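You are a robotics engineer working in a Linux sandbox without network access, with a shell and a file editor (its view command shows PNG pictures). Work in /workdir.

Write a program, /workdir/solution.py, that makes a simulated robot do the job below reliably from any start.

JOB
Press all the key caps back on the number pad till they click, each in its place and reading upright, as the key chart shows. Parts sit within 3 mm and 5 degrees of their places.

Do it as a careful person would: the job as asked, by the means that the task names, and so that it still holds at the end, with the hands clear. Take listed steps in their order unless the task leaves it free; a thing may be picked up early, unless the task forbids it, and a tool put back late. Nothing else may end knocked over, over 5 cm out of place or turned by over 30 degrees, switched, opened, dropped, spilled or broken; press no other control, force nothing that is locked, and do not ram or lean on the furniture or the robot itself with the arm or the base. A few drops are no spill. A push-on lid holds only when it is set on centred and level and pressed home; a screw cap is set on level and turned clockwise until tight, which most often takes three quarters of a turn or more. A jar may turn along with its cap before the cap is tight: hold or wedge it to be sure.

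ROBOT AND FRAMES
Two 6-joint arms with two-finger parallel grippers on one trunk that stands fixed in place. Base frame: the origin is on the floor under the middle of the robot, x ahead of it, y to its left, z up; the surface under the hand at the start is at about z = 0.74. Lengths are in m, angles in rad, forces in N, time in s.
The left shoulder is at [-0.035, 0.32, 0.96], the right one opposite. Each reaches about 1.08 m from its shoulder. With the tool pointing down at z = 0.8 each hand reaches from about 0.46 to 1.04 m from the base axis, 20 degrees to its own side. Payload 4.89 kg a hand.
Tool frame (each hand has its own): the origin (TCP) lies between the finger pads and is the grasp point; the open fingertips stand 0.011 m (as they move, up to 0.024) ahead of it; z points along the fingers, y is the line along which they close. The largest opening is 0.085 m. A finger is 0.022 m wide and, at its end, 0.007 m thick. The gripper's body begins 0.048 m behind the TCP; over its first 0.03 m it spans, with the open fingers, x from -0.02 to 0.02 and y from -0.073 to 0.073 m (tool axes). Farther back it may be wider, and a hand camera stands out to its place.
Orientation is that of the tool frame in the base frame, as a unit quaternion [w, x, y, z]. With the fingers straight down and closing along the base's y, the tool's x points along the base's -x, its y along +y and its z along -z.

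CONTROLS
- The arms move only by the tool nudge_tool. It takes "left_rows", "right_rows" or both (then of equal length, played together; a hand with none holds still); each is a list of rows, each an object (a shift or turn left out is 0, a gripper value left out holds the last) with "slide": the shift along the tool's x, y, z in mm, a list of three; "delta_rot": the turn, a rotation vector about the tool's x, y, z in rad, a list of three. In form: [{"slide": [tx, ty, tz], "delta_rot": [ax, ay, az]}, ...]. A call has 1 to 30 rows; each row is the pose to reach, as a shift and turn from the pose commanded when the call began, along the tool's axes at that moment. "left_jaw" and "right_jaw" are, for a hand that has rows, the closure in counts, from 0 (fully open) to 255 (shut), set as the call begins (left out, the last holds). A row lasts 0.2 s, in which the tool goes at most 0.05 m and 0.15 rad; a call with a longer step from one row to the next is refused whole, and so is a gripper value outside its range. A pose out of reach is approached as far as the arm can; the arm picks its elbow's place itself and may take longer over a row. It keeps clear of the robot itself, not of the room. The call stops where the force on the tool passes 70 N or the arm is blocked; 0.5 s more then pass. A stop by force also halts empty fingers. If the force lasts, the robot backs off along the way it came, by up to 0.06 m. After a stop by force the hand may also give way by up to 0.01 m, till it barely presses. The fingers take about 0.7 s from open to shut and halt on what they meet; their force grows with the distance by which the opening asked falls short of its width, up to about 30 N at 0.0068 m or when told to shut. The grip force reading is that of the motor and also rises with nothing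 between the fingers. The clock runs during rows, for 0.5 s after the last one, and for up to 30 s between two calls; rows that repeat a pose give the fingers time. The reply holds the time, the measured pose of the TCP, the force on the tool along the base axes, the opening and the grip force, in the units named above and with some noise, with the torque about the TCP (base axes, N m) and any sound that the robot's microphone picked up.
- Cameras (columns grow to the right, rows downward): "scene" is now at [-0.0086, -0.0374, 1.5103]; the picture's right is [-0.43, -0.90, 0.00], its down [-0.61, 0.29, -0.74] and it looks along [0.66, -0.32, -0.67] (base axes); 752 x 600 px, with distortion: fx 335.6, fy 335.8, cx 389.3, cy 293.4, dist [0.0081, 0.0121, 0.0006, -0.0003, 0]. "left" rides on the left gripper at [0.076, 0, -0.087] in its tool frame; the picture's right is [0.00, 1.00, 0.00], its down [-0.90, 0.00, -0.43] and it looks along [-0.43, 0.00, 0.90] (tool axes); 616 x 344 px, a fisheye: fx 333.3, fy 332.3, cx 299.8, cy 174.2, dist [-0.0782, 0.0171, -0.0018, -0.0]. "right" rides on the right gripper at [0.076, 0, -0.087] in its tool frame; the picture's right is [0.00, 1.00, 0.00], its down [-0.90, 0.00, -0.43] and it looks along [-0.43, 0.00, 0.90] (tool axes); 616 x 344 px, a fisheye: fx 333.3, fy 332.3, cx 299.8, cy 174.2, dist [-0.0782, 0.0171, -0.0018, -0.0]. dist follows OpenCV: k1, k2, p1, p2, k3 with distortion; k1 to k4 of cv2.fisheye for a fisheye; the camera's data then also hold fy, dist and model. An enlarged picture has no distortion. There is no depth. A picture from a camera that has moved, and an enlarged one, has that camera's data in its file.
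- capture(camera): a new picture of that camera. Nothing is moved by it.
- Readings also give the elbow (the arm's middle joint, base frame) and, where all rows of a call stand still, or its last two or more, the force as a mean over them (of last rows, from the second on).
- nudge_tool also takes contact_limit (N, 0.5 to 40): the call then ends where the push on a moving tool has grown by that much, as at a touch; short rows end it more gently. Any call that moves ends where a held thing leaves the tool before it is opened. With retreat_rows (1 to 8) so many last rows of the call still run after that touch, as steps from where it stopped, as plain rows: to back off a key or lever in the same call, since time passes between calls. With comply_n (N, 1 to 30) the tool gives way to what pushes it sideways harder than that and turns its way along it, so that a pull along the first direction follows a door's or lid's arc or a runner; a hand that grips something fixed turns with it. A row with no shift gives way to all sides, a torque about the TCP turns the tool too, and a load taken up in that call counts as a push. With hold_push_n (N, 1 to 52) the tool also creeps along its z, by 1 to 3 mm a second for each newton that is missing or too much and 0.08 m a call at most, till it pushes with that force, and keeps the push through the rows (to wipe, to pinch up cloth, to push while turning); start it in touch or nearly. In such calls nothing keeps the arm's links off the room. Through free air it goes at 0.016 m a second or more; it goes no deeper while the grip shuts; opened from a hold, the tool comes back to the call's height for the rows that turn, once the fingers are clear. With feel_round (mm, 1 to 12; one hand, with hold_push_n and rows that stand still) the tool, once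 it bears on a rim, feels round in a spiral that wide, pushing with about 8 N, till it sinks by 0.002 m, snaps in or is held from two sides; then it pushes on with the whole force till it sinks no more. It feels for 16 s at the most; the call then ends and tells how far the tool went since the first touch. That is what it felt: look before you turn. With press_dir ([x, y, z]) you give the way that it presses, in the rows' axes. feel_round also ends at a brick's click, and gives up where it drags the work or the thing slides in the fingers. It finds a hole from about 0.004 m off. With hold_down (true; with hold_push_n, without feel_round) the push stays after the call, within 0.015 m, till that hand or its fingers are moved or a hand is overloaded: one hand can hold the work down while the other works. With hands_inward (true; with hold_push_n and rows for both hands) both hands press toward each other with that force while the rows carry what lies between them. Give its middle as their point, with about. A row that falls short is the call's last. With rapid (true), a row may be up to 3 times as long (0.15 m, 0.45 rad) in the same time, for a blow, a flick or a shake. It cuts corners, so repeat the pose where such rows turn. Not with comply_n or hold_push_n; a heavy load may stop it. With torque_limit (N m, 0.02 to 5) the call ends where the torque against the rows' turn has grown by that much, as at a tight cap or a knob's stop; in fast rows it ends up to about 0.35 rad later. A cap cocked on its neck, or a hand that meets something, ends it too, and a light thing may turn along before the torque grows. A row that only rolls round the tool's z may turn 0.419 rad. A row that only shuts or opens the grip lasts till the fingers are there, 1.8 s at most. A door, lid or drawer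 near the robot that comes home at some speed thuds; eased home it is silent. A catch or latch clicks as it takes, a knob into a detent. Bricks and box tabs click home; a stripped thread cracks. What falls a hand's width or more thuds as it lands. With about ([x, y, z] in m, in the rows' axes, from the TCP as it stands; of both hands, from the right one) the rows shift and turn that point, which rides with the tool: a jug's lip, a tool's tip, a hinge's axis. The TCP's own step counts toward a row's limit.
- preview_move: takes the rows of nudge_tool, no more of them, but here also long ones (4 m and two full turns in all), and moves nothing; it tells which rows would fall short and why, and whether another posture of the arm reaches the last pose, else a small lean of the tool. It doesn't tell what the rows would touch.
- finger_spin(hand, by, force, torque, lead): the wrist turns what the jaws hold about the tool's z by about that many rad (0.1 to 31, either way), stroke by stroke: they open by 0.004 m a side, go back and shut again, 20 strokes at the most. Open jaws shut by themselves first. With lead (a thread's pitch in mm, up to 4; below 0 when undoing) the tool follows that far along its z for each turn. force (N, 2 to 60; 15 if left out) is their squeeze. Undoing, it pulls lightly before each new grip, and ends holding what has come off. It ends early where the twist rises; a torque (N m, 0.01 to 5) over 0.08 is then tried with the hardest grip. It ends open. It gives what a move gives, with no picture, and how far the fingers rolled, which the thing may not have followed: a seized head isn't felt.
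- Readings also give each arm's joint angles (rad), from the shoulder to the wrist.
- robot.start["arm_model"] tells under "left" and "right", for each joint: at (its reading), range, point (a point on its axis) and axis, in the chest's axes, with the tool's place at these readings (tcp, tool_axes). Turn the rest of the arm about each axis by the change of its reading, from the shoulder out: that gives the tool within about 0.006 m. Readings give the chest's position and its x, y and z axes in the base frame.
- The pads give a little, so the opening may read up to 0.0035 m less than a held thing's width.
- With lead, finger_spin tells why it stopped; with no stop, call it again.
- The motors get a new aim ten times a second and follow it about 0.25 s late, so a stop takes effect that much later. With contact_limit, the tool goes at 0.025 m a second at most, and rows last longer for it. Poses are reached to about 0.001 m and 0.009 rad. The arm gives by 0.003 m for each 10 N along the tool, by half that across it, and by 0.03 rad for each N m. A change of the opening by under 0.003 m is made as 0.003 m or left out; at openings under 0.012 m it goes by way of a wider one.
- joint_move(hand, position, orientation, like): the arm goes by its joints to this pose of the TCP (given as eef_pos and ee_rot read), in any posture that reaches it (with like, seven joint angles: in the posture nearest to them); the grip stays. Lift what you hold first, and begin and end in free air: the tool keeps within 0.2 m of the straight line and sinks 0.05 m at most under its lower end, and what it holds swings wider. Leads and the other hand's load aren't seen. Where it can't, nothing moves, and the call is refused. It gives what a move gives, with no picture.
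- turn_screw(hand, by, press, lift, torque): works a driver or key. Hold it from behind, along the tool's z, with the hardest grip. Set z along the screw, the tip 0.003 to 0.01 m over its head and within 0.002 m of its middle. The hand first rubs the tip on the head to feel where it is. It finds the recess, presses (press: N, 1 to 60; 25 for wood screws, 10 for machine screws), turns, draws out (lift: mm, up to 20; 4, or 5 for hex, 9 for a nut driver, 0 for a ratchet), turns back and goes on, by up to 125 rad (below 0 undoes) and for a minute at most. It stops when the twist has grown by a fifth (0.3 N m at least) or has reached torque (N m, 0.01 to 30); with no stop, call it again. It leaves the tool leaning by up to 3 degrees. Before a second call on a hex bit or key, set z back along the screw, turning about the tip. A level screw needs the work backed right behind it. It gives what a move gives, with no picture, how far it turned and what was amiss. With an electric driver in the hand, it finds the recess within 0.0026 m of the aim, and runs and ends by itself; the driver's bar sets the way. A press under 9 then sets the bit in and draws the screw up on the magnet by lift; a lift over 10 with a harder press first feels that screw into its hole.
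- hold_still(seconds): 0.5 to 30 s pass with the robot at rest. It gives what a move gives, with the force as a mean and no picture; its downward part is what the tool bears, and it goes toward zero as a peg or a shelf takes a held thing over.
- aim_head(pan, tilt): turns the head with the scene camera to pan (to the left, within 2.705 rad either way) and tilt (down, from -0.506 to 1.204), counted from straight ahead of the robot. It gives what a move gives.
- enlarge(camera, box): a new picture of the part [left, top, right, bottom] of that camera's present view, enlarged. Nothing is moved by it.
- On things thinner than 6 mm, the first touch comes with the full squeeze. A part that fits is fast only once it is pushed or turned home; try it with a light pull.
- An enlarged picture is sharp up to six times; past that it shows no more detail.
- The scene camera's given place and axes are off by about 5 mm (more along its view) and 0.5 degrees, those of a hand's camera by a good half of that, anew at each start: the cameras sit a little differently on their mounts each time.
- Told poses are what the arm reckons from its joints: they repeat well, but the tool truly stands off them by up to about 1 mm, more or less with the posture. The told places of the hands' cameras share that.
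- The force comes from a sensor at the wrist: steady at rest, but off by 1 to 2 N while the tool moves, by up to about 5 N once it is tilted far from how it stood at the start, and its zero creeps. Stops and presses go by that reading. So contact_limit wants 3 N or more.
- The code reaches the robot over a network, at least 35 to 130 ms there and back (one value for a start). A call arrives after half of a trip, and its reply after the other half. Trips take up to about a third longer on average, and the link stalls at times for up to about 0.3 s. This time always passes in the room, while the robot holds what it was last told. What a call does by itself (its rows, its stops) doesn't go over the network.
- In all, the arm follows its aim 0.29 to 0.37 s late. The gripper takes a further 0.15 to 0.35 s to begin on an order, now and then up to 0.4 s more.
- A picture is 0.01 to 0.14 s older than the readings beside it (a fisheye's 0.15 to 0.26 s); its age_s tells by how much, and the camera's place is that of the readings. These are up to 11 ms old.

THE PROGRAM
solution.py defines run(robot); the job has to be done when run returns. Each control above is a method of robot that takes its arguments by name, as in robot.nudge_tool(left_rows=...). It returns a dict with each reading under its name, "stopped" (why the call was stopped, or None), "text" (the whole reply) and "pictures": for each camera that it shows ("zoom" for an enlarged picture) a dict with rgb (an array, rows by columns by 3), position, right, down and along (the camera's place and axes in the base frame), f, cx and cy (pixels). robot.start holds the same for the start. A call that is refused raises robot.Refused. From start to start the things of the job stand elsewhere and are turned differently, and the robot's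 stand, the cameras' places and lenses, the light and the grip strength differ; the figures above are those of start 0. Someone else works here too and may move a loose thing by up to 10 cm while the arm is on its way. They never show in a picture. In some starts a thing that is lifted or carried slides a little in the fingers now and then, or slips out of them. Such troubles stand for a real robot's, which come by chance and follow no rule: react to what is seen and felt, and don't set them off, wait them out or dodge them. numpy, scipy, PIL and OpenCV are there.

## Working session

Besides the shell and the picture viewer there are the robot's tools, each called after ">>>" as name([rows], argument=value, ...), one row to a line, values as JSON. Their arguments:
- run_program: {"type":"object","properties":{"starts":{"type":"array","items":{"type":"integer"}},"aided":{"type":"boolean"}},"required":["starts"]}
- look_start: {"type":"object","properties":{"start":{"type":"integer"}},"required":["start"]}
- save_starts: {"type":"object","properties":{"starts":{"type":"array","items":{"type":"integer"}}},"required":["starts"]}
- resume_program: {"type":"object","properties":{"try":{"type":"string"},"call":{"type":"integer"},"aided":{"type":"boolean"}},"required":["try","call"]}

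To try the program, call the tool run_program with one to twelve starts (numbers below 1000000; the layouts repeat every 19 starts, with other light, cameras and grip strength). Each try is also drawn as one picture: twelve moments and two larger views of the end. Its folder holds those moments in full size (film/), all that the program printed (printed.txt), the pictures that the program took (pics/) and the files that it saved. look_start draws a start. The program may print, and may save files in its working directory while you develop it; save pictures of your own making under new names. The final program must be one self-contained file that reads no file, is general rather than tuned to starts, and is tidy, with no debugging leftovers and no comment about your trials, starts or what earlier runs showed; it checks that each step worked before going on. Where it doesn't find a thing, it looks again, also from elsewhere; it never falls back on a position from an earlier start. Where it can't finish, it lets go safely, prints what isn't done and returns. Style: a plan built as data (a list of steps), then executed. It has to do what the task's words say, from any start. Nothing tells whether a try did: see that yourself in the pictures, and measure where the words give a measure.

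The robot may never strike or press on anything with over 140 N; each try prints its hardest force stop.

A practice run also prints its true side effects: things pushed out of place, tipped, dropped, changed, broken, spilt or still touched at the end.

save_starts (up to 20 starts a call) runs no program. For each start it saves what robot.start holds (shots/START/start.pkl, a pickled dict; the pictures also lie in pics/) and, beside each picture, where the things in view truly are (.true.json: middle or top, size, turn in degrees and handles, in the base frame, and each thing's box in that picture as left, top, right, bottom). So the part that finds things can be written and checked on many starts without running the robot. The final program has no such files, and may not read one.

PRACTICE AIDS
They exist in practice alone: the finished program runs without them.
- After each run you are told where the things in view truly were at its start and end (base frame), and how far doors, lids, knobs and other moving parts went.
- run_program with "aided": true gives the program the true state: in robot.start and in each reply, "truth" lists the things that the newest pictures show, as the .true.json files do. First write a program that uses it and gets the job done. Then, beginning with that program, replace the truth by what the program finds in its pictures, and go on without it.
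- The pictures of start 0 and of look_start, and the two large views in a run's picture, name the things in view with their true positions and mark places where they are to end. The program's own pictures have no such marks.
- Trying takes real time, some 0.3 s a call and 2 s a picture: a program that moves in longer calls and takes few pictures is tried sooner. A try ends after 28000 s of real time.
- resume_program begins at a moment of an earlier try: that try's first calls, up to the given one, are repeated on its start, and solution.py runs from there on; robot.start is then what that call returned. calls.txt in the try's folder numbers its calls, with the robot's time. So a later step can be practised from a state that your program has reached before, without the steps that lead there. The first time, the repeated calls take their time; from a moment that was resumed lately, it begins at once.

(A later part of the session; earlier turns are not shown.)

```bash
                self.seated.discard(name)

    def stand_clear(self):
        self.hand.rise(self.table + TRAVEL)
        self.hand.go(at_height(self.hand.aim, self.table + 0.25), gap=WIDE)


def run(robot):
    job = Job(robot)
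    plan = [(job.clear_left_arm,), (job.find_pad,), (job.read_chart,), (job.feel_table,),
            (job.measure_pad,), (job.survey,),
            *((job.fit_cap, name) for name in KEYS),
            (job.check_pad,)]
    try:
        for step, *arguments in plan:
            step(*arguments)
    except (Trouble, robot.Refused) as trouble:
        print(f"Stopped: {trouble}")
    job.stand_clear()
    missing = [name for name in KEYS if name not in job.seated]
    print("Not done: " + ", ".join(missing) if missing else "All key caps are pressed home.")
EOF
cat > dev/tail.py <<'EOF'


# ================= development hooks =================
import functools, pickle, time as _time
_log = open('log.txt', 'w'); _n = [0]; _views = []; _trace = []; _J = []
def L(*a): print(*a, file=_log, flush=True)
def _r(x, k=1): return np.round(np.asarray(x, float), k).tolist()
def _cap(c, ref=None, yaw=0):
    if c is None: return None
    return (c.name, _r((c.top - (0 if ref is None else ref)) * 1000), _r(np.degrees(Rotation.from_matrix(level(-yaw) @ c.axes).as_euler('xyz'))), round(c.match, 3))
class _Spy:
    def __init__(s, r): s._r = r
    def __getattr__(s, k):
        v = getattr(s._r, k)
        if k in ('start', 'Refused'): return v
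        def call(*a, **kw):
            r = v(*a, **kw); _n[0] += 1
            ex = [l[:90] for l in r['text'].split('\n') if l.startswith(('heard', 'stopped'))]
            if ex and ex != ['heard: snap']: L('    !', _n[0], ex, r.get('right_eef_pos'), r.get('right_ft_force'))
            return r
        return call
def _wrap(cls, name, after):
    if not hasattr(cls, name): return
    f = getattr(cls, name)
    @functools.wraps(f)
    def g(self, *a, **k):
        try: r = f(self, *a, **k)
        except Trouble as e:
            if not getattr(e, 'told', 0): L('  TROUBLE', name, e, 'call', _n[0], 'view', len(_views) - 1); e.told = 1
            raise
        if after: after(self, r, *a, **k)
        return r
    setattr(cls, name, g)
def _look(h, v, point, half):
    _views.append(dict(call=_n[0], f=v.f, centre=v.centre, place=v.place, axes=v.axes, point=point, half=half, tool=(h.place, h.axes), jpg=cv2.imencode('.jpg', v.rgb, [cv2.IMWRITE_JPEG_QUALITY, 95])[1]))
_wrap(Hand, 'look', _look)
_wrap(Hand, 'go', lambda h, r, place, *a, **k: _trace.append((_n[0], np.array(place), h.place, h.axes, h.yaw, h.reply[h.side + '_ft_force'], h.gap, r, k)))
_wrap(Job, 'measure_pad', lambda j, r: L('pad', _r(j.pad * 1000), _r(np.degrees(j.pad_yaw), 2), 'table', _r(j.table * 1000), 'mount', _r(j.hand.mount * 1000), 'call', _n[0]))
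_wrap(Job, 'survey', lambda j, r, *a, **k: L('survey', len(j.loose), min([round(c.match, 2) for c in j.loose.values()] or [0]), 'call', _n[0]))
_wrap(Job, 'close_look', lambda j, r, n: L(_cap(r[0]), 'call', _n[0], 'view', len(_views) - 1))
_wrap(Job, 'take', lambda j, r, *a: L('  take', _r(r.top * 1000), 'gap', j.hand.gap, 'yaw', _r(np.degrees(j.hand.yaw))))
_wrap(Job, 'in_fingers', lambda j, r, held, s: L('  held', _r((r.top - held.top) * 1000), _r(np.degrees(Rotation.from_matrix(r.axes @ held.axes.T).as_rotvec())), round(r.match, 3), 'yaw', _r(np.degrees(j.hand.yaw)), 'view', len(_views) - 1))
_wrap(Job, 'on_stem', lambda j, r, n, *a: L('  rest', _cap(r, j.key_top(n), j.pad_yaw)[1:]))
_wrap(Job, 'press_home', lambda j, r, n: L('  pressed', [(_r((t[2][2] - TIP - j.key_top(n)[2]) * 1000), t[5][2]) for t in _trace[-7:] if t[5][2] > 8 and apart(t[1], j.key_top(n)) < 0.003]))
for _m in ('try_cap', 'carry', 'set_on_stem', 'find_pad', 'read_chart', 'feel_table'): _wrap(Job, _m, None)
def _check(j, r):
    v = _views[-1]; view = View(cv2.imdecode(v['jpg'], 1), v['f'], v['centre'], v['place'], v['axes'])
    caps = [identify(view, j.signs, j.key_top(n), 3 * MM) for n in KEYS]
    L('final yaw', [c and _r(np.degrees(heading(c.axes) - j.pad_yaw)) for c in caps], 'off', max(_r(apart(c.top, j.key_top(c.name)) * 1000) for c in caps if c))
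_wrap(Job, 'check_pad', _check)
_init = Job.__init__
def _init2(self, robot): _init(self, robot); _J.append(self)
Job.__init__ = _init2
_run = run
def run(robot):
    t = _time.time()
    try: _run(_Spy(robot))
    finally:
        j = _J[0]; L('real time', int(_time.time() - t))
        pickle.dump(dict(views=_views, trace=_trace, signs={k: tuple(v) for k, v in (j.signs or {}).items()}, pad=j.pad, pad_yaw=j.pad_yaw, table=j.table, mount=(j.hand.mount, j.hand.mount_axes)), open('data.pkl', 'wb'))
EOF
echo 'cd /workdir; cat dev/src.py dev/tail.py > solution.py; python3 -m py_compile solution.py' > dev/build.sh; sh dev/build.sh
cd dev; cat > t1.py <<'EOF'
import pickle, numpy as np, time
from src import *
cal=pickle.load(open('calib.pkl','rb'))
def V(x,c): return View(x['rgb'],x['f'],x['c'],x['p']+x['R']@c[:3],x['R']@turn(c[3:6]))
for s in (1,2,7,11,13,16):
    d=pickle.load(open(f'../runs/009_start{s}/data.pkl','rb'))
    signs=chart_signs(d['chart']['rgb']); print(s,signs is not None, [int(p.sum()) for p in orange_patches(d['scene']['rgb'])])
    if not signs: continue
    t=time.time(); o=[]
    for x in d['caps']:
        tr=[t for t in x['truth'] if t['name']==x['name']][0]
        c=identify(V(x,cal[s]),signs,np.r_[tr['centre'][:2],0.752])
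        o.append((c.name==x['name'][:-8],round(c.match,2)) if c else None)
    print(o,time.time()-t)
    print([len(lumps(V(x,cal[s]),V(x,cal[s]).on_level([308,308],0.746))) for x in d['tiles']],[find_stems(V(x,cal[s]),0.7638) is not None for x in d['tiles']])
EOF
python3 t1.py
```

```text
1 False [353, 84, 49, 46, 44]
2 True [184]
[(True, 0.97), (True, 0.99), (True, 0.98), (True, 0.99), (True, 0.99), (True, 0.99), (True, 0.98), (True, 0.98), (True, 0.99), (True, 0.99), (True, 0.98), (True, 0.98), (True, 0.98), (True, 0.98), (True, 0.98), (True, 0.99)] 2.8664169311523438
[6, 5, 2, 2, 7, 11, 5, 3, 1] [False, False, False, False, True, False, False, False, False]
7 True [158]
[(True, 0.98), (True, 1.0), (True, 0.99), (True, 0.99), (True, 0.99), (True, 1.0), (True, 0.99), (True, 0.99), (True, 0.99), (True, 1.0), (True, 0.99), (True, 0.99), (True, 0.99), (True, 0.99), (True, 0.98), (True, 0.99)] 3.002232551574707
[3, 6, 4, 5, 11, 8, 4, 5, 3] [False, False, False, False, True, False, False, False, False]
11 False [324, 57, 46, 45, 43]
13 False [370, 54, 52, 52, 51]
16 True [223, 34]
[(True, 0.97), (True, 1.0), (True, 0.99), (True, 0.99), (True, 0.99), (True, 1.0), (True, 1.0), (True, 0.99), (True, 1.0), (True, 1.0), (True, 1.0), (True, 1.0), (True, 0.99), (True, 1.0), (True, 0.98), (True, 1.0)] 2.9107816219329834
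[2, 6, 3, 7, 10, 5, 2, 6, 3] [False, False, False, False, True, False, False, False, False]
```

```bash
cd /workdir && cat dev/src.py
```

```text
"""Press the loose key caps back on the number pad, as the key chart shows.

The signs are read off the chart.  The right hand finds the pad and the caps,
takes each cap by its upper edge (no finger fits between seated caps), sets it
on its stem, lets go and presses it home with the shut fingertips.
"""
from collections import namedtuple

import cv2
import numpy as np
from scipy.ndimage import map_coordinates
from scipy.optimize import least_squares
from scipy.spatial.transform import Rotation

MM = 0.001
UP = np.array([0.0, 0.0, 1.0])

# The keys by column and row, on the pad as on the chart.
KEYS = {
    "num lock": (0, 0), "slash": (1, 0), "star": (2, 0), "minus": (3, 0),
    "seven": (0, 1), "eight": (1, 1), "nine": (2, 1), "plus": (3, 1.5),
    "four": (0, 2), "five": (1, 2), "six": (2, 2),
    "one": (0, 3), "two": (1, 3), "three": (2, 3), "enter": (3, 3.5),
    "zero": (0.5, 4), "dot": (2, 4),
}

# Sizes of the parts.  The x axis of a cap or the pad points to the top of its signs.
KEY_PITCH = 19.05 * MM
STEMS = np.array([(2 - row, 1.5 - col, 0) for col, row in KEYS.values()]) * KEY_PITCH
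CAP_HEIGHT = 12 * MM
CAP_TAPER = 1.4 * MM          # the top is this much smaller than the foot, on each side
STEM_MIDDLE = 23.8 * MM       # heights over the table
STEM_TOP = 26.7 * MM
SEATED_TOP = 33 * MM
CLICK_TRAVEL = 1.2 * MM       # a cap rests this much higher till it is pressed home

# The hand.
TIP = 23.7 * MM               # fingertips ahead of the TCP, once they are nearly shut
FINGER = (22 * MM, 8 * MM)    # width and thickness
WIDE = 85 * MM
GRIP_DEPTH = 3 * MM
GIVE = 0.5 * MM               # per newton, along the tool
TRAVEL = 72 * MM              # heights of the TCP over the table
SURVEY = 0.31
TABLE_GUESS = 0.74

# Signs are compared as maps of ink.
PIXEL = 0.155 * MM
CHART_SIZE, CHART_FIRST, CHART_PITCH = (460, 620), (72.5, 134.5), 105
SIGN_SIDE = 45
SIGN_GRID = np.array([(22 - i, 22 - j, 0) for i in range(SIGN_SIDE) for j in range(SIGN_SIDE)]) * 2 * PIXEL
GOOD_MATCH = 0.9

Sign = namedtuple("Sign", "light ink")
Cap = namedtuple("Cap", "name top axes match")


class Trouble(Exception):
    """A step did not work."""


# ---------------------------------------------------------------- geometry

def turn(rotvec):
    return Rotation.from_rotvec(rotvec).as_matrix()


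def level(yaw):
    return turn([0, 0, yaw])


def tool_axes(yaw, lean=0.0):
    """Fingers down, the camera looking toward yaw; lean swings the camera up."""
    return level(yaw) @ np.diag([-1.0, 1.0, -1.0]) @ turn([0, lean, 0])


def wrap(angle):
    return (angle + np.pi) % (2 * np.pi) - np.pi


def heading(axes):
    return np.arctan2(axes[1, 0], axes[0, 0])


def tilt(axes):
    return np.arccos(np.clip(axes[2, 2], -1, 1))


def at_height(point, z):
    return np.array([point[0], point[1], z])


def apart(a, b):
    return np.hypot(a[0] - b[0], a[1] - b[1])


def foot_size(name):
    """A cap's foot along its x and y; a key between two rows or columns spans both."""
    col, row = KEYS[name]
    return 18 * MM + 2 * KEY_PITCH * np.array([row % 1, col % 1])


def cap_corners(cap):
    half = foot_size(cap.name) / 2
    local = [(*(np.array([sx, sy]) * (half - inset)), z) for sx in (-1, 1) for sy in (-1, 1)
             for inset, z in ((CAP_TAPER, 0), (0, -CAP_HEIGHT))]
    return cap.top + np.array(local) @ cap.axes.T


# ---------------------------------------------------------------- pictures

class View:
    """A picture without distortion, with its camera's place and axes."""

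    def __init__(self, rgb, f, centre, place, axes):
        self.rgb, self.f, self.centre = rgb, f, np.array(centre)
        self.place, self.axes = place, axes
        self.seen = None

    def project(self, points):
        q = (np.asarray(points) - self.place) @ self.axes
        return self.centre + self.f * q[..., :2] / q[..., 2:]

    def on_level(self, pixels, z):
        flat = (np.asarray(pixels, float) - self.centre) / self.f
        ray = np.concatenate([flat, np.ones_like(flat[..., :1])], -1) @ self.axes.T
        return self.place + ray * (z - self.place[2]) / ray[..., 2:]

    def facing(self, point, half, pixel=PIXEL, plane=np.eye(3)):
        """The plane through the point as if seen squarely, its x axis up."""
        n = int(half / pixel)
        axes = plane @ np.array([[0, -1, 0], [-1, 0, 0], [0, 0, -1.0]])
        q = (point - self.place) @ axes
        f = q[2] / pixel
        centre = n - f * q[:2] / q[2]
        mine, new = (np.array([[k, 0, c[0]], [0, k, c[1]], [0, 0, 1]])
                     for k, c in ((self.f, self.centre), (f, centre)))
        warp = mine @ self.axes.T @ axes @ np.linalg.inv(new)
        shrink = self.f * pixel / np.linalg.norm(q)
        source = cv2.GaussianBlur(self.rgb, (0, 0), 0.4 * max(shrink, 1))
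        how = dict(dsize=(2 * n + 1, 2 * n + 1), flags=cv2.INTER_LINEAR | cv2.WARP_INVERSE_MAP)
        view = View(cv2.warpPerspective(source, warp, borderMode=cv2.BORDER_REPLICATE, **how),
                    f, centre, self.place, axes)
        view.seen = cv2.warpPerspective(np.ones(source.shape[:2], np.float32), warp, **how) > 0.99
        return view

    def mask(self, points):
        """The pixels that the hull of these points covers."""
        hull = cv2.convexHull(np.round(self.project(points)).astype(np.int32))
        return cv2.fillConvexPoly(np.zeros(self.rgb.shape[:2], np.uint8), hull, 1) > 0


def disc(size):
    return cv2.getStructuringElement(cv2.MORPH_ELLIPSE, (size, size))


def channels(rgb):
    return cv2.GaussianBlur(rgb.astype(np.float32), (0, 0), 0.9).transpose(2, 0, 1)


def ink_map(rgb, light):
    """How far thin strokes stand out from their ground, whatever the shading."""
    r, g, b = channels(rgb)
    grey = 0.5 * r + 0.4 * g + 0.1 * b + 4
    if light:
        ink = 1 - cv2.morphologyEx(grey, cv2.MORPH_OPEN, disc(19)) / grey
    else:
        ink = 1 - grey / cv2.morphologyEx(grey, cv2.MORPH_CLOSE, disc(19))
    return cv2.GaussianBlur(ink, (0, 0), 1.2)


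def orange_patches(rgb):
    """Masks of the orange patches, the largest first."""
    r, g, b = channels(rgb)
    orange = (r > 1.55 * g) & (r < 3.2 * g) & (g > 1.35 * b) & (r > 50)
    _, labels, stats, _ = cv2.connectedComponentsWithStats(orange.astype(np.uint8))
    order = 1 + np.argsort(-stats[1:, cv2.CC_STAT_AREA])
    return [labels == k for k in order[:5] if stats[k, cv2.CC_STAT_AREA] >= 30]


def panel_corners(rgb, enter):
    """Corners of the chart's dark panel round this Enter key, clockwise from top left."""
    grey = channels(rgb).mean(0)
    reach = int(np.sqrt(enter.sum()))
    near = cv2.dilate(enter.astype(np.uint8), np.ones((reach, reach), np.uint8)) > 0
    dark = (grey < np.mean(np.percentile(grey[near], [12, 90]))) | enter
    dark = cv2.morphologyEx(dark.astype(np.uint8), cv2.MORPH_CLOSE, disc(3))
    parts = cv2.connectedComponents(dark, connectivity=4)[1]
    panel = (parts == np.bincount(parts[enter]).argmax()).astype(np.uint8)
    if panel[[0, -1]].any() or panel[:, [0, -1]].any():
        return None
    rim = max(cv2.findContours(panel, cv2.RETR_EXTERNAL, cv2.CHAIN_APPROX_NONE)[0], key=len)
    quad = cv2.approxPolyDP(cv2.convexHull(rim), 0.03 * len(rim), True)[:, 0].astype(float)
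    if len(quad) != 4 or not 10 < cv2.contourArea(rim) / enter.sum() < 25:
        return None
    rim, sides = rim[:, 0].astype(float), []
    for a, b in zip(quad, np.roll(quad, -1, 0)):
        along = (rim - a) @ (b - a) / ((b - a) @ (b - a))
        off = np.linalg.norm(rim - a - along[:, None] * (b - a), axis=1) / np.linalg.norm(b - a)
        straight = rim[(np.abs(along - 0.5) < 0.35) & (off < 0.08)]
        if len(straight) < 20:
            return None
        dx, dy, x, y = cv2.fitLine(straight, cv2.DIST_HUBER, 0, 0.01, 0.01).ravel()
        sides.append(np.cross([x, y, 1], [x + dx, y + dy, 1]))
    corners = np.cross(np.roll(sides, 1, 0), sides)
    corners = corners[:, :2] / corners[:, 2:]
    middle = np.argwhere(enter).mean(0)[::-1]
    return np.roll(corners, 2 - np.linalg.norm(corners - middle, axis=1).argmin(), 0)


def chart_signs(rgb):
    """The sign of each key, if the picture shows the whole chart."""
    w, h = CHART_SIZE
    for enter in orange_patches(rgb):
        corners = panel_corners(rgb, enter)
        if corners is None:
            continue
        warp = cv2.getPerspectiveTransform(np.float32(corners), np.float32([[0, 0], [w, 0], [w, h], [0, h]]))
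        flat = cv2.warpPerspective(rgb, warp, CHART_SIZE, flags=cv2.INTER_CUBIC)
        signs = {}
        for name, cell in KEYS.items():
            middle = np.array(CHART_FIRST) + CHART_PITCH * np.array(cell)
            key = cv2.getRectSubPix(flat, (2 * SIGN_SIDE - 1,) * 2, tuple(middle))
            low, ground, high = np.percentile(key[..., 0], [1, 50, 99])
            light = bool(high - ground > ground - low)
            signs[name] = Sign(light, ink_map(key, light)[::2, ::2])
        bars = [sign.ink[27:, 12:33].mean(1).max() for sign in signs.values()]
        if min(bars) > 0.2:
            return signs
    return None


def normalised(ink):
    ink = ink.ravel() - ink.mean()
    return ink / max(np.linalg.norm(ink), 2.0)


def ink_reader(view, light, top, axes):
    """A function giving the ink that a cap's top shows in a pose near this one."""
    flat = view.facing(top, 15 * MM, plane=axes)
    ink = ink_map(flat.rgb, light).astype(float)
    return lambda p, r: map_coordinates(ink, flat.project(p + SIGN_GRID @ r.T).T[::-1], order=1, mode="nearest")


def fit_sign(view, sign, cap, free=False):
    """Refine a cap's pose within its top's plane, or (free) in height and tilt as well."""
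    read, wanted = ink_reader(view, sign.light, cap.top, cap.axes), normalised(sign.ink)
    sight = (view.place - cap.top) / np.linalg.norm(view.place - cap.top)

    def pose(x):
        x = np.r_[x, np.zeros(6 - len(x))]
        return (cap.top + cap.axes[:, :2] @ x[:2] * MM + sight * x[3] * 10 * MM,
                cap.axes @ turn(0.1 * x[[4, 5, 2]]))

    def misfit(x):
        return normalised(read(*pose(x))) - wanted

    def slopes(x):
        return np.array([(misfit(x + e) - misfit(x - e)) / 0.1 for e in 0.05 * np.eye(len(x))]).T

    x = np.zeros(3)
    for size in (3, 6) if free else (3,):
        x = least_squares(misfit, np.r_[x, np.zeros(size - 3)], slopes, max_nfev=25, ftol=1e-4, xtol=1e-4).x
    return Cap(cap.name, *pose(x), float(normalised(read(*pose(x))) @ wanted))


def rough_matches(view, signs, point, reach, plane=np.eye(3)):
    """For each sign, its best place and turn within reach of the point; the best first."""
    flat = view.facing(point, reach + 11 * MM, plane=plane)
    best = {name: Cap(name, point, plane, -1.0) for name in signs}
    for light in {sign.light for sign in signs.values()}:
        ink = cv2.GaussianBlur((ink_map(flat.rgb, light) * flat.seen)[::2, ::2], (0, 0), 0.8)
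        middle = (len(ink) - 1) / 2
        box = (SIGN_SIDE, SIGN_SIDE)
        for degrees in range(0, 360, 10):
            warp = cv2.getRotationMatrix2D((middle, middle), -degrees, 1)
            turned = cv2.warpAffine(ink, warp, ink.shape)
            inked = cv2.blur(turned * turned, box)[22:-22, 22:-22] > 0.003
            for name, sign in signs.items():
                if sign.light == light:
                    scores = cv2.matchTemplate(turned, sign.ink, cv2.TM_CCOEFF_NORMED) * inked
                    _, score, _, (u, v) = cv2.minMaxLoc(scores)
                    if score > best[name].match:
                        axes = plane @ level(np.radians(degrees))
                        shift = np.array([middle - v - 22, middle - u - 22, 0]) * 2 * PIXEL
                        best[name] = Cap(name, point + axes @ shift, axes, score)
< truncated lines 308-506 >
...raise Trouble("the left arm did not get out of the way")

    def find_pad(self):
        scene = self.robot.start["pictures"]["scene"]
        middle = scene["position"] + scene["along"] * (self.table - scene["position"][2]) / scene["along"][2]
        for dx, dy in ((0, 0), (0.15, 0), (-0.15, 0), (0, 0.15), (0, -0.15),
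                       (0.15, -0.15), (0.15, 0.15), (-0.15, 0.15), (-0.15, -0.15)):
            found = find_stems(self.survey_view(middle + [dx, dy, 0]), self.table + STEM_MIDDLE)
            if found:
                self.pad, self.pad_yaw = found[:2]
                return
        raise Trouble("the number pad was not found")

    def read_chart(self):
        """Read it with the head's camera or, failing that, from over the pad."""
        for side in (None, -0.15, 0.1):
            if side is not None:
                self.travel(self.on_table(self.pad + [-0.2, side - 0.1, 0], SURVEY))
            rgb = self.robot.capture(camera="scene")["pictures"]["scene"]["rgb"]
            for patch in orange_patches(rgb):
                pixels = np.argwhere(patch)[:, ::-1]
                tall = np.ptp(pixels[:, 1]) + 1
                middle = pixels.mean(0) - 0.9 * tall
                box = np.clip([middle - 2.2 * tall, middle + 2.2 * tall], 0, rgb.shape[1::-1]).astype(int)
                if np.diff(box, axis=0).min() >= 40:
                    zoom = self.robot.enlarge(camera="scene", box=box.ravel().tolist())["pictures"]["zoom"]
                    self.signs = chart_signs(zoom["rgb"])
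                    if self.signs:
                        return
        for side in (-0.06, 0.06, -0.18, 0.18):
            self.hand.go(self.on_table(self.pad + [0, side, 0], 0.26), 0.0, lean=-0.7, rest=2)
            self.signs = chart_signs(self.hand.look(self.on_table(self.pad + [0.21, side, 0], 0.09), 0.16).rgb)
            if self.signs:
                return
        raise Trouble("the key chart could not be read")

    def bare_spot(self, near, room=32 * MM):
        """The nearest piece of bare table with this much room round it."""
        for shift in ((0, 0, 0), (-0.1, 0, 0), (0, -0.15, 0), (0, 0.15, 0)):
            point = self.on_table(near + shift)
            flat, busy = clutter(self.survey_view(point), point, 0.12)
            free = cv2.distanceTransform(np.pad(1 - busy, 1), cv2.DIST_L2, 5)[1:-1, 1:-1] * 0.6 * MM > room
            spots = flat.on_level(np.argwhere(free)[:, ::-1], self.table)
            spots = spots[spots[:, 0] < self.pad[0] + 0.05]
            if len(spots):
                return spots[np.linalg.norm(spots - point, axis=1).argmin()]
        raise Trouble("no bare piece of table was found")

    def feel_table(self):
        """Touch the table, to know its height as the arm reckons it."""
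        hand = self.hand
        for _ in range(3):
            spot = self.bare_spot(self.pad + [-0.11, 0, 0])
            self.travel(spot + (TIP + 20 * MM) * UP, gap=0)
            if hand.go(spot + (TIP + 5 * MM) * UP, step=3 * MM, touch=4):
                touched = not hand.go(spot + (TIP - 8 * MM) * UP, step=0.7 * MM, touch=3)
                if touched and abs(hand.place[2] - TIP - self.table) < 6 * MM:
                    self.table = hand.place[2] - TIP
                    return
        raise Trouble("the table's height could not be felt")

    def measure_pad(self):
        """Find the pad's pose and the camera's true mount together, from views of the stems."""
        hand, z = self.hand, self.table + STEM_MIDDLE
        self.pad = at_height(self.pad, z)
        shots = []
        for yaw, height, side in ((0, 0.16, 0.07), (0, 0.16, -0.07), (-1.57, 0.14, 0), (-1.57, TRAVEL, 0),
                                  (-0.8, TRAVEL, 0), (0, TRAVEL, 0), (0.8, TRAVEL, 0), (1.57, TRAVEL, 0),
                                  (1.57, 0.14, 0)):
            self.travel(hand.station(self.pad + [0, side, 0], self.table + height, yaw, 0.3), yaw, WIDE)
            view = hand.look(self.pad, 0.065)
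            found = find_stems(view, z)
            if found:
                shots.append((view, hand.place, hand.axes, *found[2:]))
                self.pad, self.pad_yaw = found[:2]
        if len(shots) < 6:
            raise Trouble("the pad's stems could not be seen well")

        def unpack(x):
            return (hand.mount + x[:3] * MM, hand.mount_axes @ turn(x[3:6] * 0.002),
                    self.pad + at_height(x[6:8], 0) * MM, self.pad_yaw + x[8] * 0.01)

        def misfit(x):
            mount, mount_axes, pad, yaw = unpack(x)
            gaps = [0.02 * x[:6]]
            for view, place, axes, keys, pixels in shots:
                view.place, view.axes = place + axes @ mount, axes @ mount_axes
                gaps.append((view.on_level(pixels, z) - pad - STEMS[keys] @ level(yaw).T)[:, :2].ravel() / MM)
            return np.concatenate(gaps)

        fit = least_squares(misfit, np.zeros(9), loss="soft_l1", f_scale=0.3)
        if np.median(np.abs(fit.fun)) > 0.5:
            raise Trouble("the views of the pad do not agree")
        hand.mount, hand.mount_axes, self.pad, self.pad_yaw = unpack(fit.x)

    # ---- finding caps

    def note_caps(self, point):
        """Look over one part of the table and note the caps there."""
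        point = self.on_table(point, CAP_HEIGHT / 2)
        view = self.survey_view(point)
        for lump in lumps(view, point):
            if all(apart(lump, cap.top) > 8 * MM for cap in self.loose.values()):
                top = self.on_table(lump, CAP_HEIGHT)
                cap = identify(self.hand.look(top, 0.05), self.signs, top, 10 * MM)
                if cap and cap.name not in self.seated:
                    self.loose[cap.name] = cap

    def survey(self, wanted=tuple(KEYS), first=()):
        """Look over the table, from the pad outward, till the wanted caps are found."""
        ring = [(0.04, 0), (0.04, 0.2), (-0.16, 0.2), (-0.16, 0), (-0.16, -0.2), (0.04, -0.2),
                (0.04, -0.38), (-0.16, -0.38), (-0.34, -0.2), (-0.34, 0), (-0.34, 0.2), (-0.16, 0.38),
                (0.04, 0.38), (0.14, 0.1), (0.14, -0.1), (0.14, -0.3)]
        for point in [*first, *(self.pad + [dx, dy, 0] for dx, dy in ring)]:
            if all(name in self.loose for name in wanted):
                return
            self.note_caps(point)

    def close_look(self, name):
        """Stand over the cap and measure it; returns it with the view."""
        for _ in range(4):
            if name not in self.loose:
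                self.survey([name])
            if name not in self.loose:
                break
            last = self.loose.pop(name).top
            self.travel(self.hand.within_reach(self.on_table(last, TRAVEL)), gap=WIDE)
            view = self.hand.look(last, 0.04)
            rough = rough_matches(view, {name: self.signs[name]}, self.on_table(last, CAP_HEIGHT), 25 * MM)[0]
            cap = identify(view, self.signs, rough.top)
            if cap and cap.name == name:
                self.loose[name] = cap
                if apart(cap.top, last) < 10 * MM:
                    return cap, view
            else:
                self.survey([name], first=[last])
        raise Trouble("it was not found")

    # ---- fitting one cap

    def choose_grip(self, cap, view):
        """The hand's yaw and the cap's width for the grip with the most room and the least turning."""
        flat, busy = clutter(view, cap.top - GRIP_DEPTH * UP, 35 * MM)
        own = cv2.dilate(flat.mask(cap_corners(cap)).astype(np.uint8), disc(9)) > 0
        options = []
        for quarter in range(4):
            yaw = wrap(heading(cap.axes) + quarter * np.pi / 2)
            at_pad = abs(wrap(self.pad_yaw + quarter * np.pi / 2))
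            width = foot_size(cap.name)[1 - quarter % 2]
            span = np.array([FINGER[0] / 2 + MM, width / 2 + 4 * MM + FINGER[1], 0])
            sweep = flat.mask(cap.top + (span * [[1, 1, 0], [1, -1, 0], [-1, 1, 0], [-1, -1, 0]]) @ level(yaw).T)
            blocked = (sweep & ~own & flat.seen & (busy > 0)).sum() / 30
            if abs(yaw) < 1.75:
                options.append((blocked + 0.3 * abs(yaw) + 2 * (at_pad > 2) + 0.6 * (width > 0.02), yaw, width))
        return min(options)[1:]

    def reach(self, target, across, along):
        """Correct the pose till it is this close, sideways and in height: the joints stick."""
        hand = self.hand
        for _ in range(5):
            miss = target - hand.place
            if np.hypot(miss[0], miss[1]) < across and abs(miss[2]) < along:
                return True
            if not hand.go(hand.aim + 0.6 * miss, rest=0, touch=5):
                return False
        return True

    def take(self, cap, view):
        """Grip the cap by its upper edge; returns its pose in the tool's frame."""
        hand = self.hand
        yaw, width = self.choose_grip(cap, view)
        grip = cap.top + (TIP - GRIP_DEPTH) * UP
        hand.set_gap(width + 7 * MM)
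        hand.go(at_height(grip, hand.aim[2]), yaw, rest=0)
        hand.go(grip + 7 * MM * UP)
        if not (hand.go(grip, step=2.5 * MM, touch=5) and self.reach(grip, 1.2 * MM, 0.5 * MM)):
            raise Trouble("the fingers met something beside it")
        hand.set_gap(0)
        if not -5 * MM < hand.gap - width < 0:
            raise Trouble("the fingers did not shut on it")
        return cap._replace(top=(cap.top - hand.place) @ hand.axes * [1, 0, 1], axes=hand.axes.T @ cap.axes)

    def in_fingers(self, held, sign):
        """Measure the held cap anew, in the tool's frame."""
        hand = self.hand
        expected = held._replace(top=hand.place + hand.axes @ held.top, axes=hand.axes @ held.axes)
        view = hand.look(expected.top, 0.022)
        cap = fit_sign(view, sign, expected)
        loose = fit_sign(view, sign, cap, free=True)
        if abs(loose.top[2] - cap.top[2]) > 1.0 * MM or tilt(cap.axes.T @ loose.axes) > 0.04:
            cap = loose
        return cap._replace(top=(cap.top - hand.place) @ hand.axes, axes=hand.axes.T @ cap.axes)

    def carry(self, held, sign):
        """Bring the cap over its stem; returns its pose in the tool's frame there."""
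        hand = self.hand
        yaw = wrap(self.pad_yaw - heading(tool_axes(0) @ held.axes) + 0.3) - 0.3
        over = self.on_table(self.key_top(held.name), TRAVEL)
        if not (hand.rise(over[2]) and hand.go(over, yaw, rest=2)) or hand.gap < 10 * MM:
            raise Trouble("it slipped out of the fingers")
        held = self.in_fingers(held, sign)
        if held.match < GOOD_MATCH or tilt(tool_axes(0) @ held.axes) > 0.06:
            raise Trouble("it slid in the fingers")
        return held

    def set_on_stem(self, held):
        """Lower the cap till the fingertips are level with the seated caps, and let go."""
        hand, home = self.hand, self.key_top(held.name)
        yaw = hand.yaw + wrap(self.pad_yaw - heading(tool_axes(hand.yaw) @ held.axes))
        foot = tool_axes(yaw) @ (held.top - CAP_HEIGHT * held.axes[:, 2])
        above = self.on_table(home, STEM_TOP + 1.5 * MM) - foot
        down = at_height(above, home[2] + TIP + 0.3 * MM)
        hand.go(at_height(above, hand.aim[2]), yaw, rest=0)
        hand.go(above, step=4 * MM, touch=5)
        self.reach(above, 0.5 * MM, 1.0 * MM)
        hand.go(down + (hand.aim - hand.place) * [0.5, 0.5, 0], step=1.2 * MM, touch=4)
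        hand.set_gap(hand.gap + 8 * MM)
        hand.rise(self.table + TRAVEL)

    def on_stem(self, name, sign, above_home):
        """The cap as seen on its stem, taken to stand this far above home."""
        expected = Cap(name, self.key_top(name) + above_home * UP, level(self.pad_yaw), 0)
        self.hand.go(self.on_table(expected.top, TRAVEL))
        return fit_sign(self.hand.look(expected.top, 0.025), sign, expected)

    def press_home(self, name):
        hand, contact = self.hand, self.key_top(name) + TIP * UP
        hand.go(contact + 9 * MM * UP, gap=0, rest=3)
        for force in (17, 26, 34):
            hand.go(contact - force * GIVE * UP, step=2 * MM)
            clicked, short = "snap" in hand.reply["text"], hand.place[2] - contact[2]
            hand.go(contact + 4 * MM * UP, rest=0)
            if clicked or short < 0.3 * MM:
                break
        hand.rise(self.table + TRAVEL, gap=40 * MM)
        if not clicked and short >= 0.3 * MM:
            raise Trouble("it did not click")

    def try_cap(self, name):
        cap, view = self.close_look(name)
        light = self.signs[name].light
        sign = Sign(light, ink_reader(view, light, cap.top, cap.axes)(cap.top, cap.axes))
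        self.set_on_stem(self.carry(self.take(cap, view), sign))
        resting = self.on_stem(name, sign, CLICK_TRAVEL)
        if resting.match < GOOD_MATCH or apart(resting.top, self.key_top(name)) > 2 * MM:
            raise Trouble("it did not settle on its stem")
        self.press_home(name)
        self.seated.add(name)
        del self.loose[name]

    def let_go(self, name=None):
        """Put down whatever is held, where it came from, and lift the hand."""
        hand = self.hand
        if name in self.loose and hand.gap > 10 * MM and hand.reply["right_gripper_force"] > 5:
            back = self.loose[name].top + (TIP - GRIP_DEPTH) * UP
            self.travel(back + 8 * MM * UP, hand.yaw)
            hand.go(back, step=1.5 * MM, touch=3)
            hand.set_gap(hand.gap + 10 * MM)
        hand.rise(self.table + TRAVEL)

    def fit_cap(self, name):
        for _ in range(6):
            try:
                return self.try_cap(name)
            except Trouble as trouble:
                reason = trouble
                self.let_go(name)
        print(f"{name}: {reason}")

    # ---- the end

    def check_pad(self):
        """Read every key on the pad; those not in place and upright count as not seated."""
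        view = self.look_down(self.on_table(self.pad, SEATED_TOP), 0.06, 0.12)
        for name in KEYS:
            cap = identify(view, self.signs, self.key_top(name), 3 * MM)
            if not (cap and cap.name == name and apart(cap.top, self.key_top(name)) < 3 * MM
                    and abs(wrap(heading(cap.axes) - self.pad_yaw)) < np.radians(5)):
                self.seated.discard(name)

    def stand_clear(self):
        self.hand.rise(self.table + TRAVEL)
        self.hand.go(at_height(self.hand.aim, self.table + 0.25), gap=WIDE)


def run(robot):
    job = Job(robot)
    plan = [(job.clear_left_arm,), (job.find_pad,), (job.read_chart,), (job.feel_table,),
            (job.measure_pad,), (job.survey,),
            *((job.fit_cap, name) for name in KEYS),
            (job.check_pad,)]
    try:
        for step, *arguments in plan:
            step(*arguments)
    except (Trouble, robot.Refused) as trouble:
        print(f"Stopped: {trouble}")
    job.stand_clear()
    missing = [name for name in KEYS if name not in job.seated]
    print("Not done: " + ", ".join(missing) if missing else "All key caps are pressed home.")
```

```bash
cd /workdir && cat dev/tail.py dev/build.sh; ls; ls runs; wc dev/src.py
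```

```text
# ================= development hooks =================
import functools, pickle, time as _time
_log = open('log.txt', 'w'); _n = [0]; _views = []; _trace = []; _J = []
def L(*a): print(*a, file=_log, flush=True)
def _r(x, k=1): return np.round(np.asarray(x, float), k).tolist()
def _cap(c, ref=None, yaw=0):
    if c is None: return None
    return (c.name, _r((c.top - (0 if ref is None else ref)) * 1000), _r(np.degrees(Rotation.from_matrix(level(-yaw) @ c.axes).as_euler('xyz'))), round(c.match, 3))
class _Spy:
    def __init__(s, r): s._r = r
    def __getattr__(s, k):
        v = getattr(s._r, k)
        if k in ('start', 'Refused'): return v
        def call(*a, **kw):
            r = v(*a, **kw); _n[0] += 1
            ex = [l[:90] for l in r['text'].split('\n') if l.startswith(('heard', 'stopped'))]
            if ex and ex != ['heard: snap']: L('    !', _n[0], ex, r.get('right_eef_pos'), r.get('right_ft_force'))
            return r
        return call
def _wrap(cls, name, after):
    if not hasattr(cls, name): return
    f = getattr(cls, name)
    @functools.wraps(f)
    def g(self, *a, **k):
        try: r = f(self, *a, **k)
        except Trouble as e:
            if not getattr(e, 'told', 0): L('  TROUBLE', name, e, 'call', _n[0], 'view', len(_views) - 1); e.told = 1
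            raise
        if after: after(self, r, *a, **k)
        return r
    setattr(cls, name, g)
def _look(h, v, point, half):
    _views.append(dict(call=_n[0], f=v.f, centre=v.centre, place=v.place, axes=v.axes, point=point, half=half, tool=(h.place, h.axes), jpg=cv2.imencode('.jpg', v.rgb, [cv2.IMWRITE_JPEG_QUALITY, 95])[1]))
_wrap(Hand, 'look', _look)
_wrap(Hand, 'go', lambda h, r, place, *a, **k: _trace.append((_n[0], np.array(place), h.place, h.axes, h.yaw, h.reply[h.side + '_ft_force'], h.gap, r, k)))
_wrap(Job, 'measure_pad', lambda j, r: L('pad', _r(j.pad * 1000), _r(np.degrees(j.pad_yaw), 2), 'table', _r(j.table * 1000), 'mount', _r(j.hand.mount * 1000), 'call', _n[0]))
_wrap(Job, 'survey', lambda j, r, *a, **k: L('survey', len(j.loose), min([round(c.match, 2) for c in j.loose.values()] or [0]), 'call', _n[0]))
_wrap(Job, 'close_look', lambda j, r, n: L(_cap(r[0]), 'call', _n[0], 'view', len(_views) - 1))
_wrap(Job, 'take', lambda j, r, *a: L('  take', _r(r.top * 1000), 'gap', j.hand.gap, 'yaw', _r(np.degrees(j.hand.yaw))))
_wrap(Job, 'in_fingers', lambda j, r, held, s: L('  held', _r((r.top - held.top) * 1000), _r(np.degrees(Rotation.from_matrix(r.axes @ held.axes.T).as_rotvec())), round(r.match, 3), 'yaw', _r(np.degrees(j.hand.yaw)), 'view', len(_views) - 1))
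_wrap(Job, 'on_stem', lambda j, r, n, *a: L('  rest', _cap(r, j.key_top(n), j.pad_yaw)[1:]))
_wrap(Job, 'press_home', lambda j, r, n: L('  pressed', [(_r((t[2][2] - TIP - j.key_top(n)[2]) * 1000), t[5][2]) for t in _trace[-7:] if t[5][2] > 8 and apart(t[1], j.key_top(n)) < 0.003]))
for _m in ('try_cap', 'carry', 'set_on_stem', 'find_pad', 'read_chart', 'feel_table'): _wrap(Job, _m, None)
def _check(j, r):
    v = _views[-1]; view = View(cv2.imdecode(v['jpg'], 1), v['f'], v['centre'], v['place'], v['axes'])
    caps = [identify(view, j.signs, j.key_top(n), 3 * MM) for n in KEYS]
    L('final yaw', [c and _r(np.degrees(heading(c.axes) - j.pad_yaw)) for c in caps], 'off', max(_r(apart(c.top, j.key_top(c.name)) * 1000) for c in caps if c))
_wrap(Job, 'check_pad', _check)
_init = Job.__init__
def _init2(self, robot): _init(self, robot); _J.append(self)
Job.__init__ = _init2
_run = run
def run(robot):
    t = _time.time()
    try: _run(_Spy(robot))
    finally:
        j = _J[0]; L('real time', int(_time.time() - t))
        pickle.dump(dict(views=_views, trace=_trace, signs={k: tuple(v) for k, v in (j.signs or {}).items()}, pad=j.pad, pad_yaw=j.pad_yaw, table=j.table, mount=(j.hand.mount, j.hand.mount_axes)), open('data.pkl', 'wb'))
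cd /workdir; cat dev/src.py dev/tail.py > solution.py; python3 -m py_compile solution.py
__pycache__
dev
pics
runs
shots
solution.py
start0
002_start1
003_start0
004_start0
005_start0
006_start0
007_start0
008_start0
009_start1
009_start11
009_start13
009_start16
009_start2
009_start7
  783  4466 36154 dev/src.py
```

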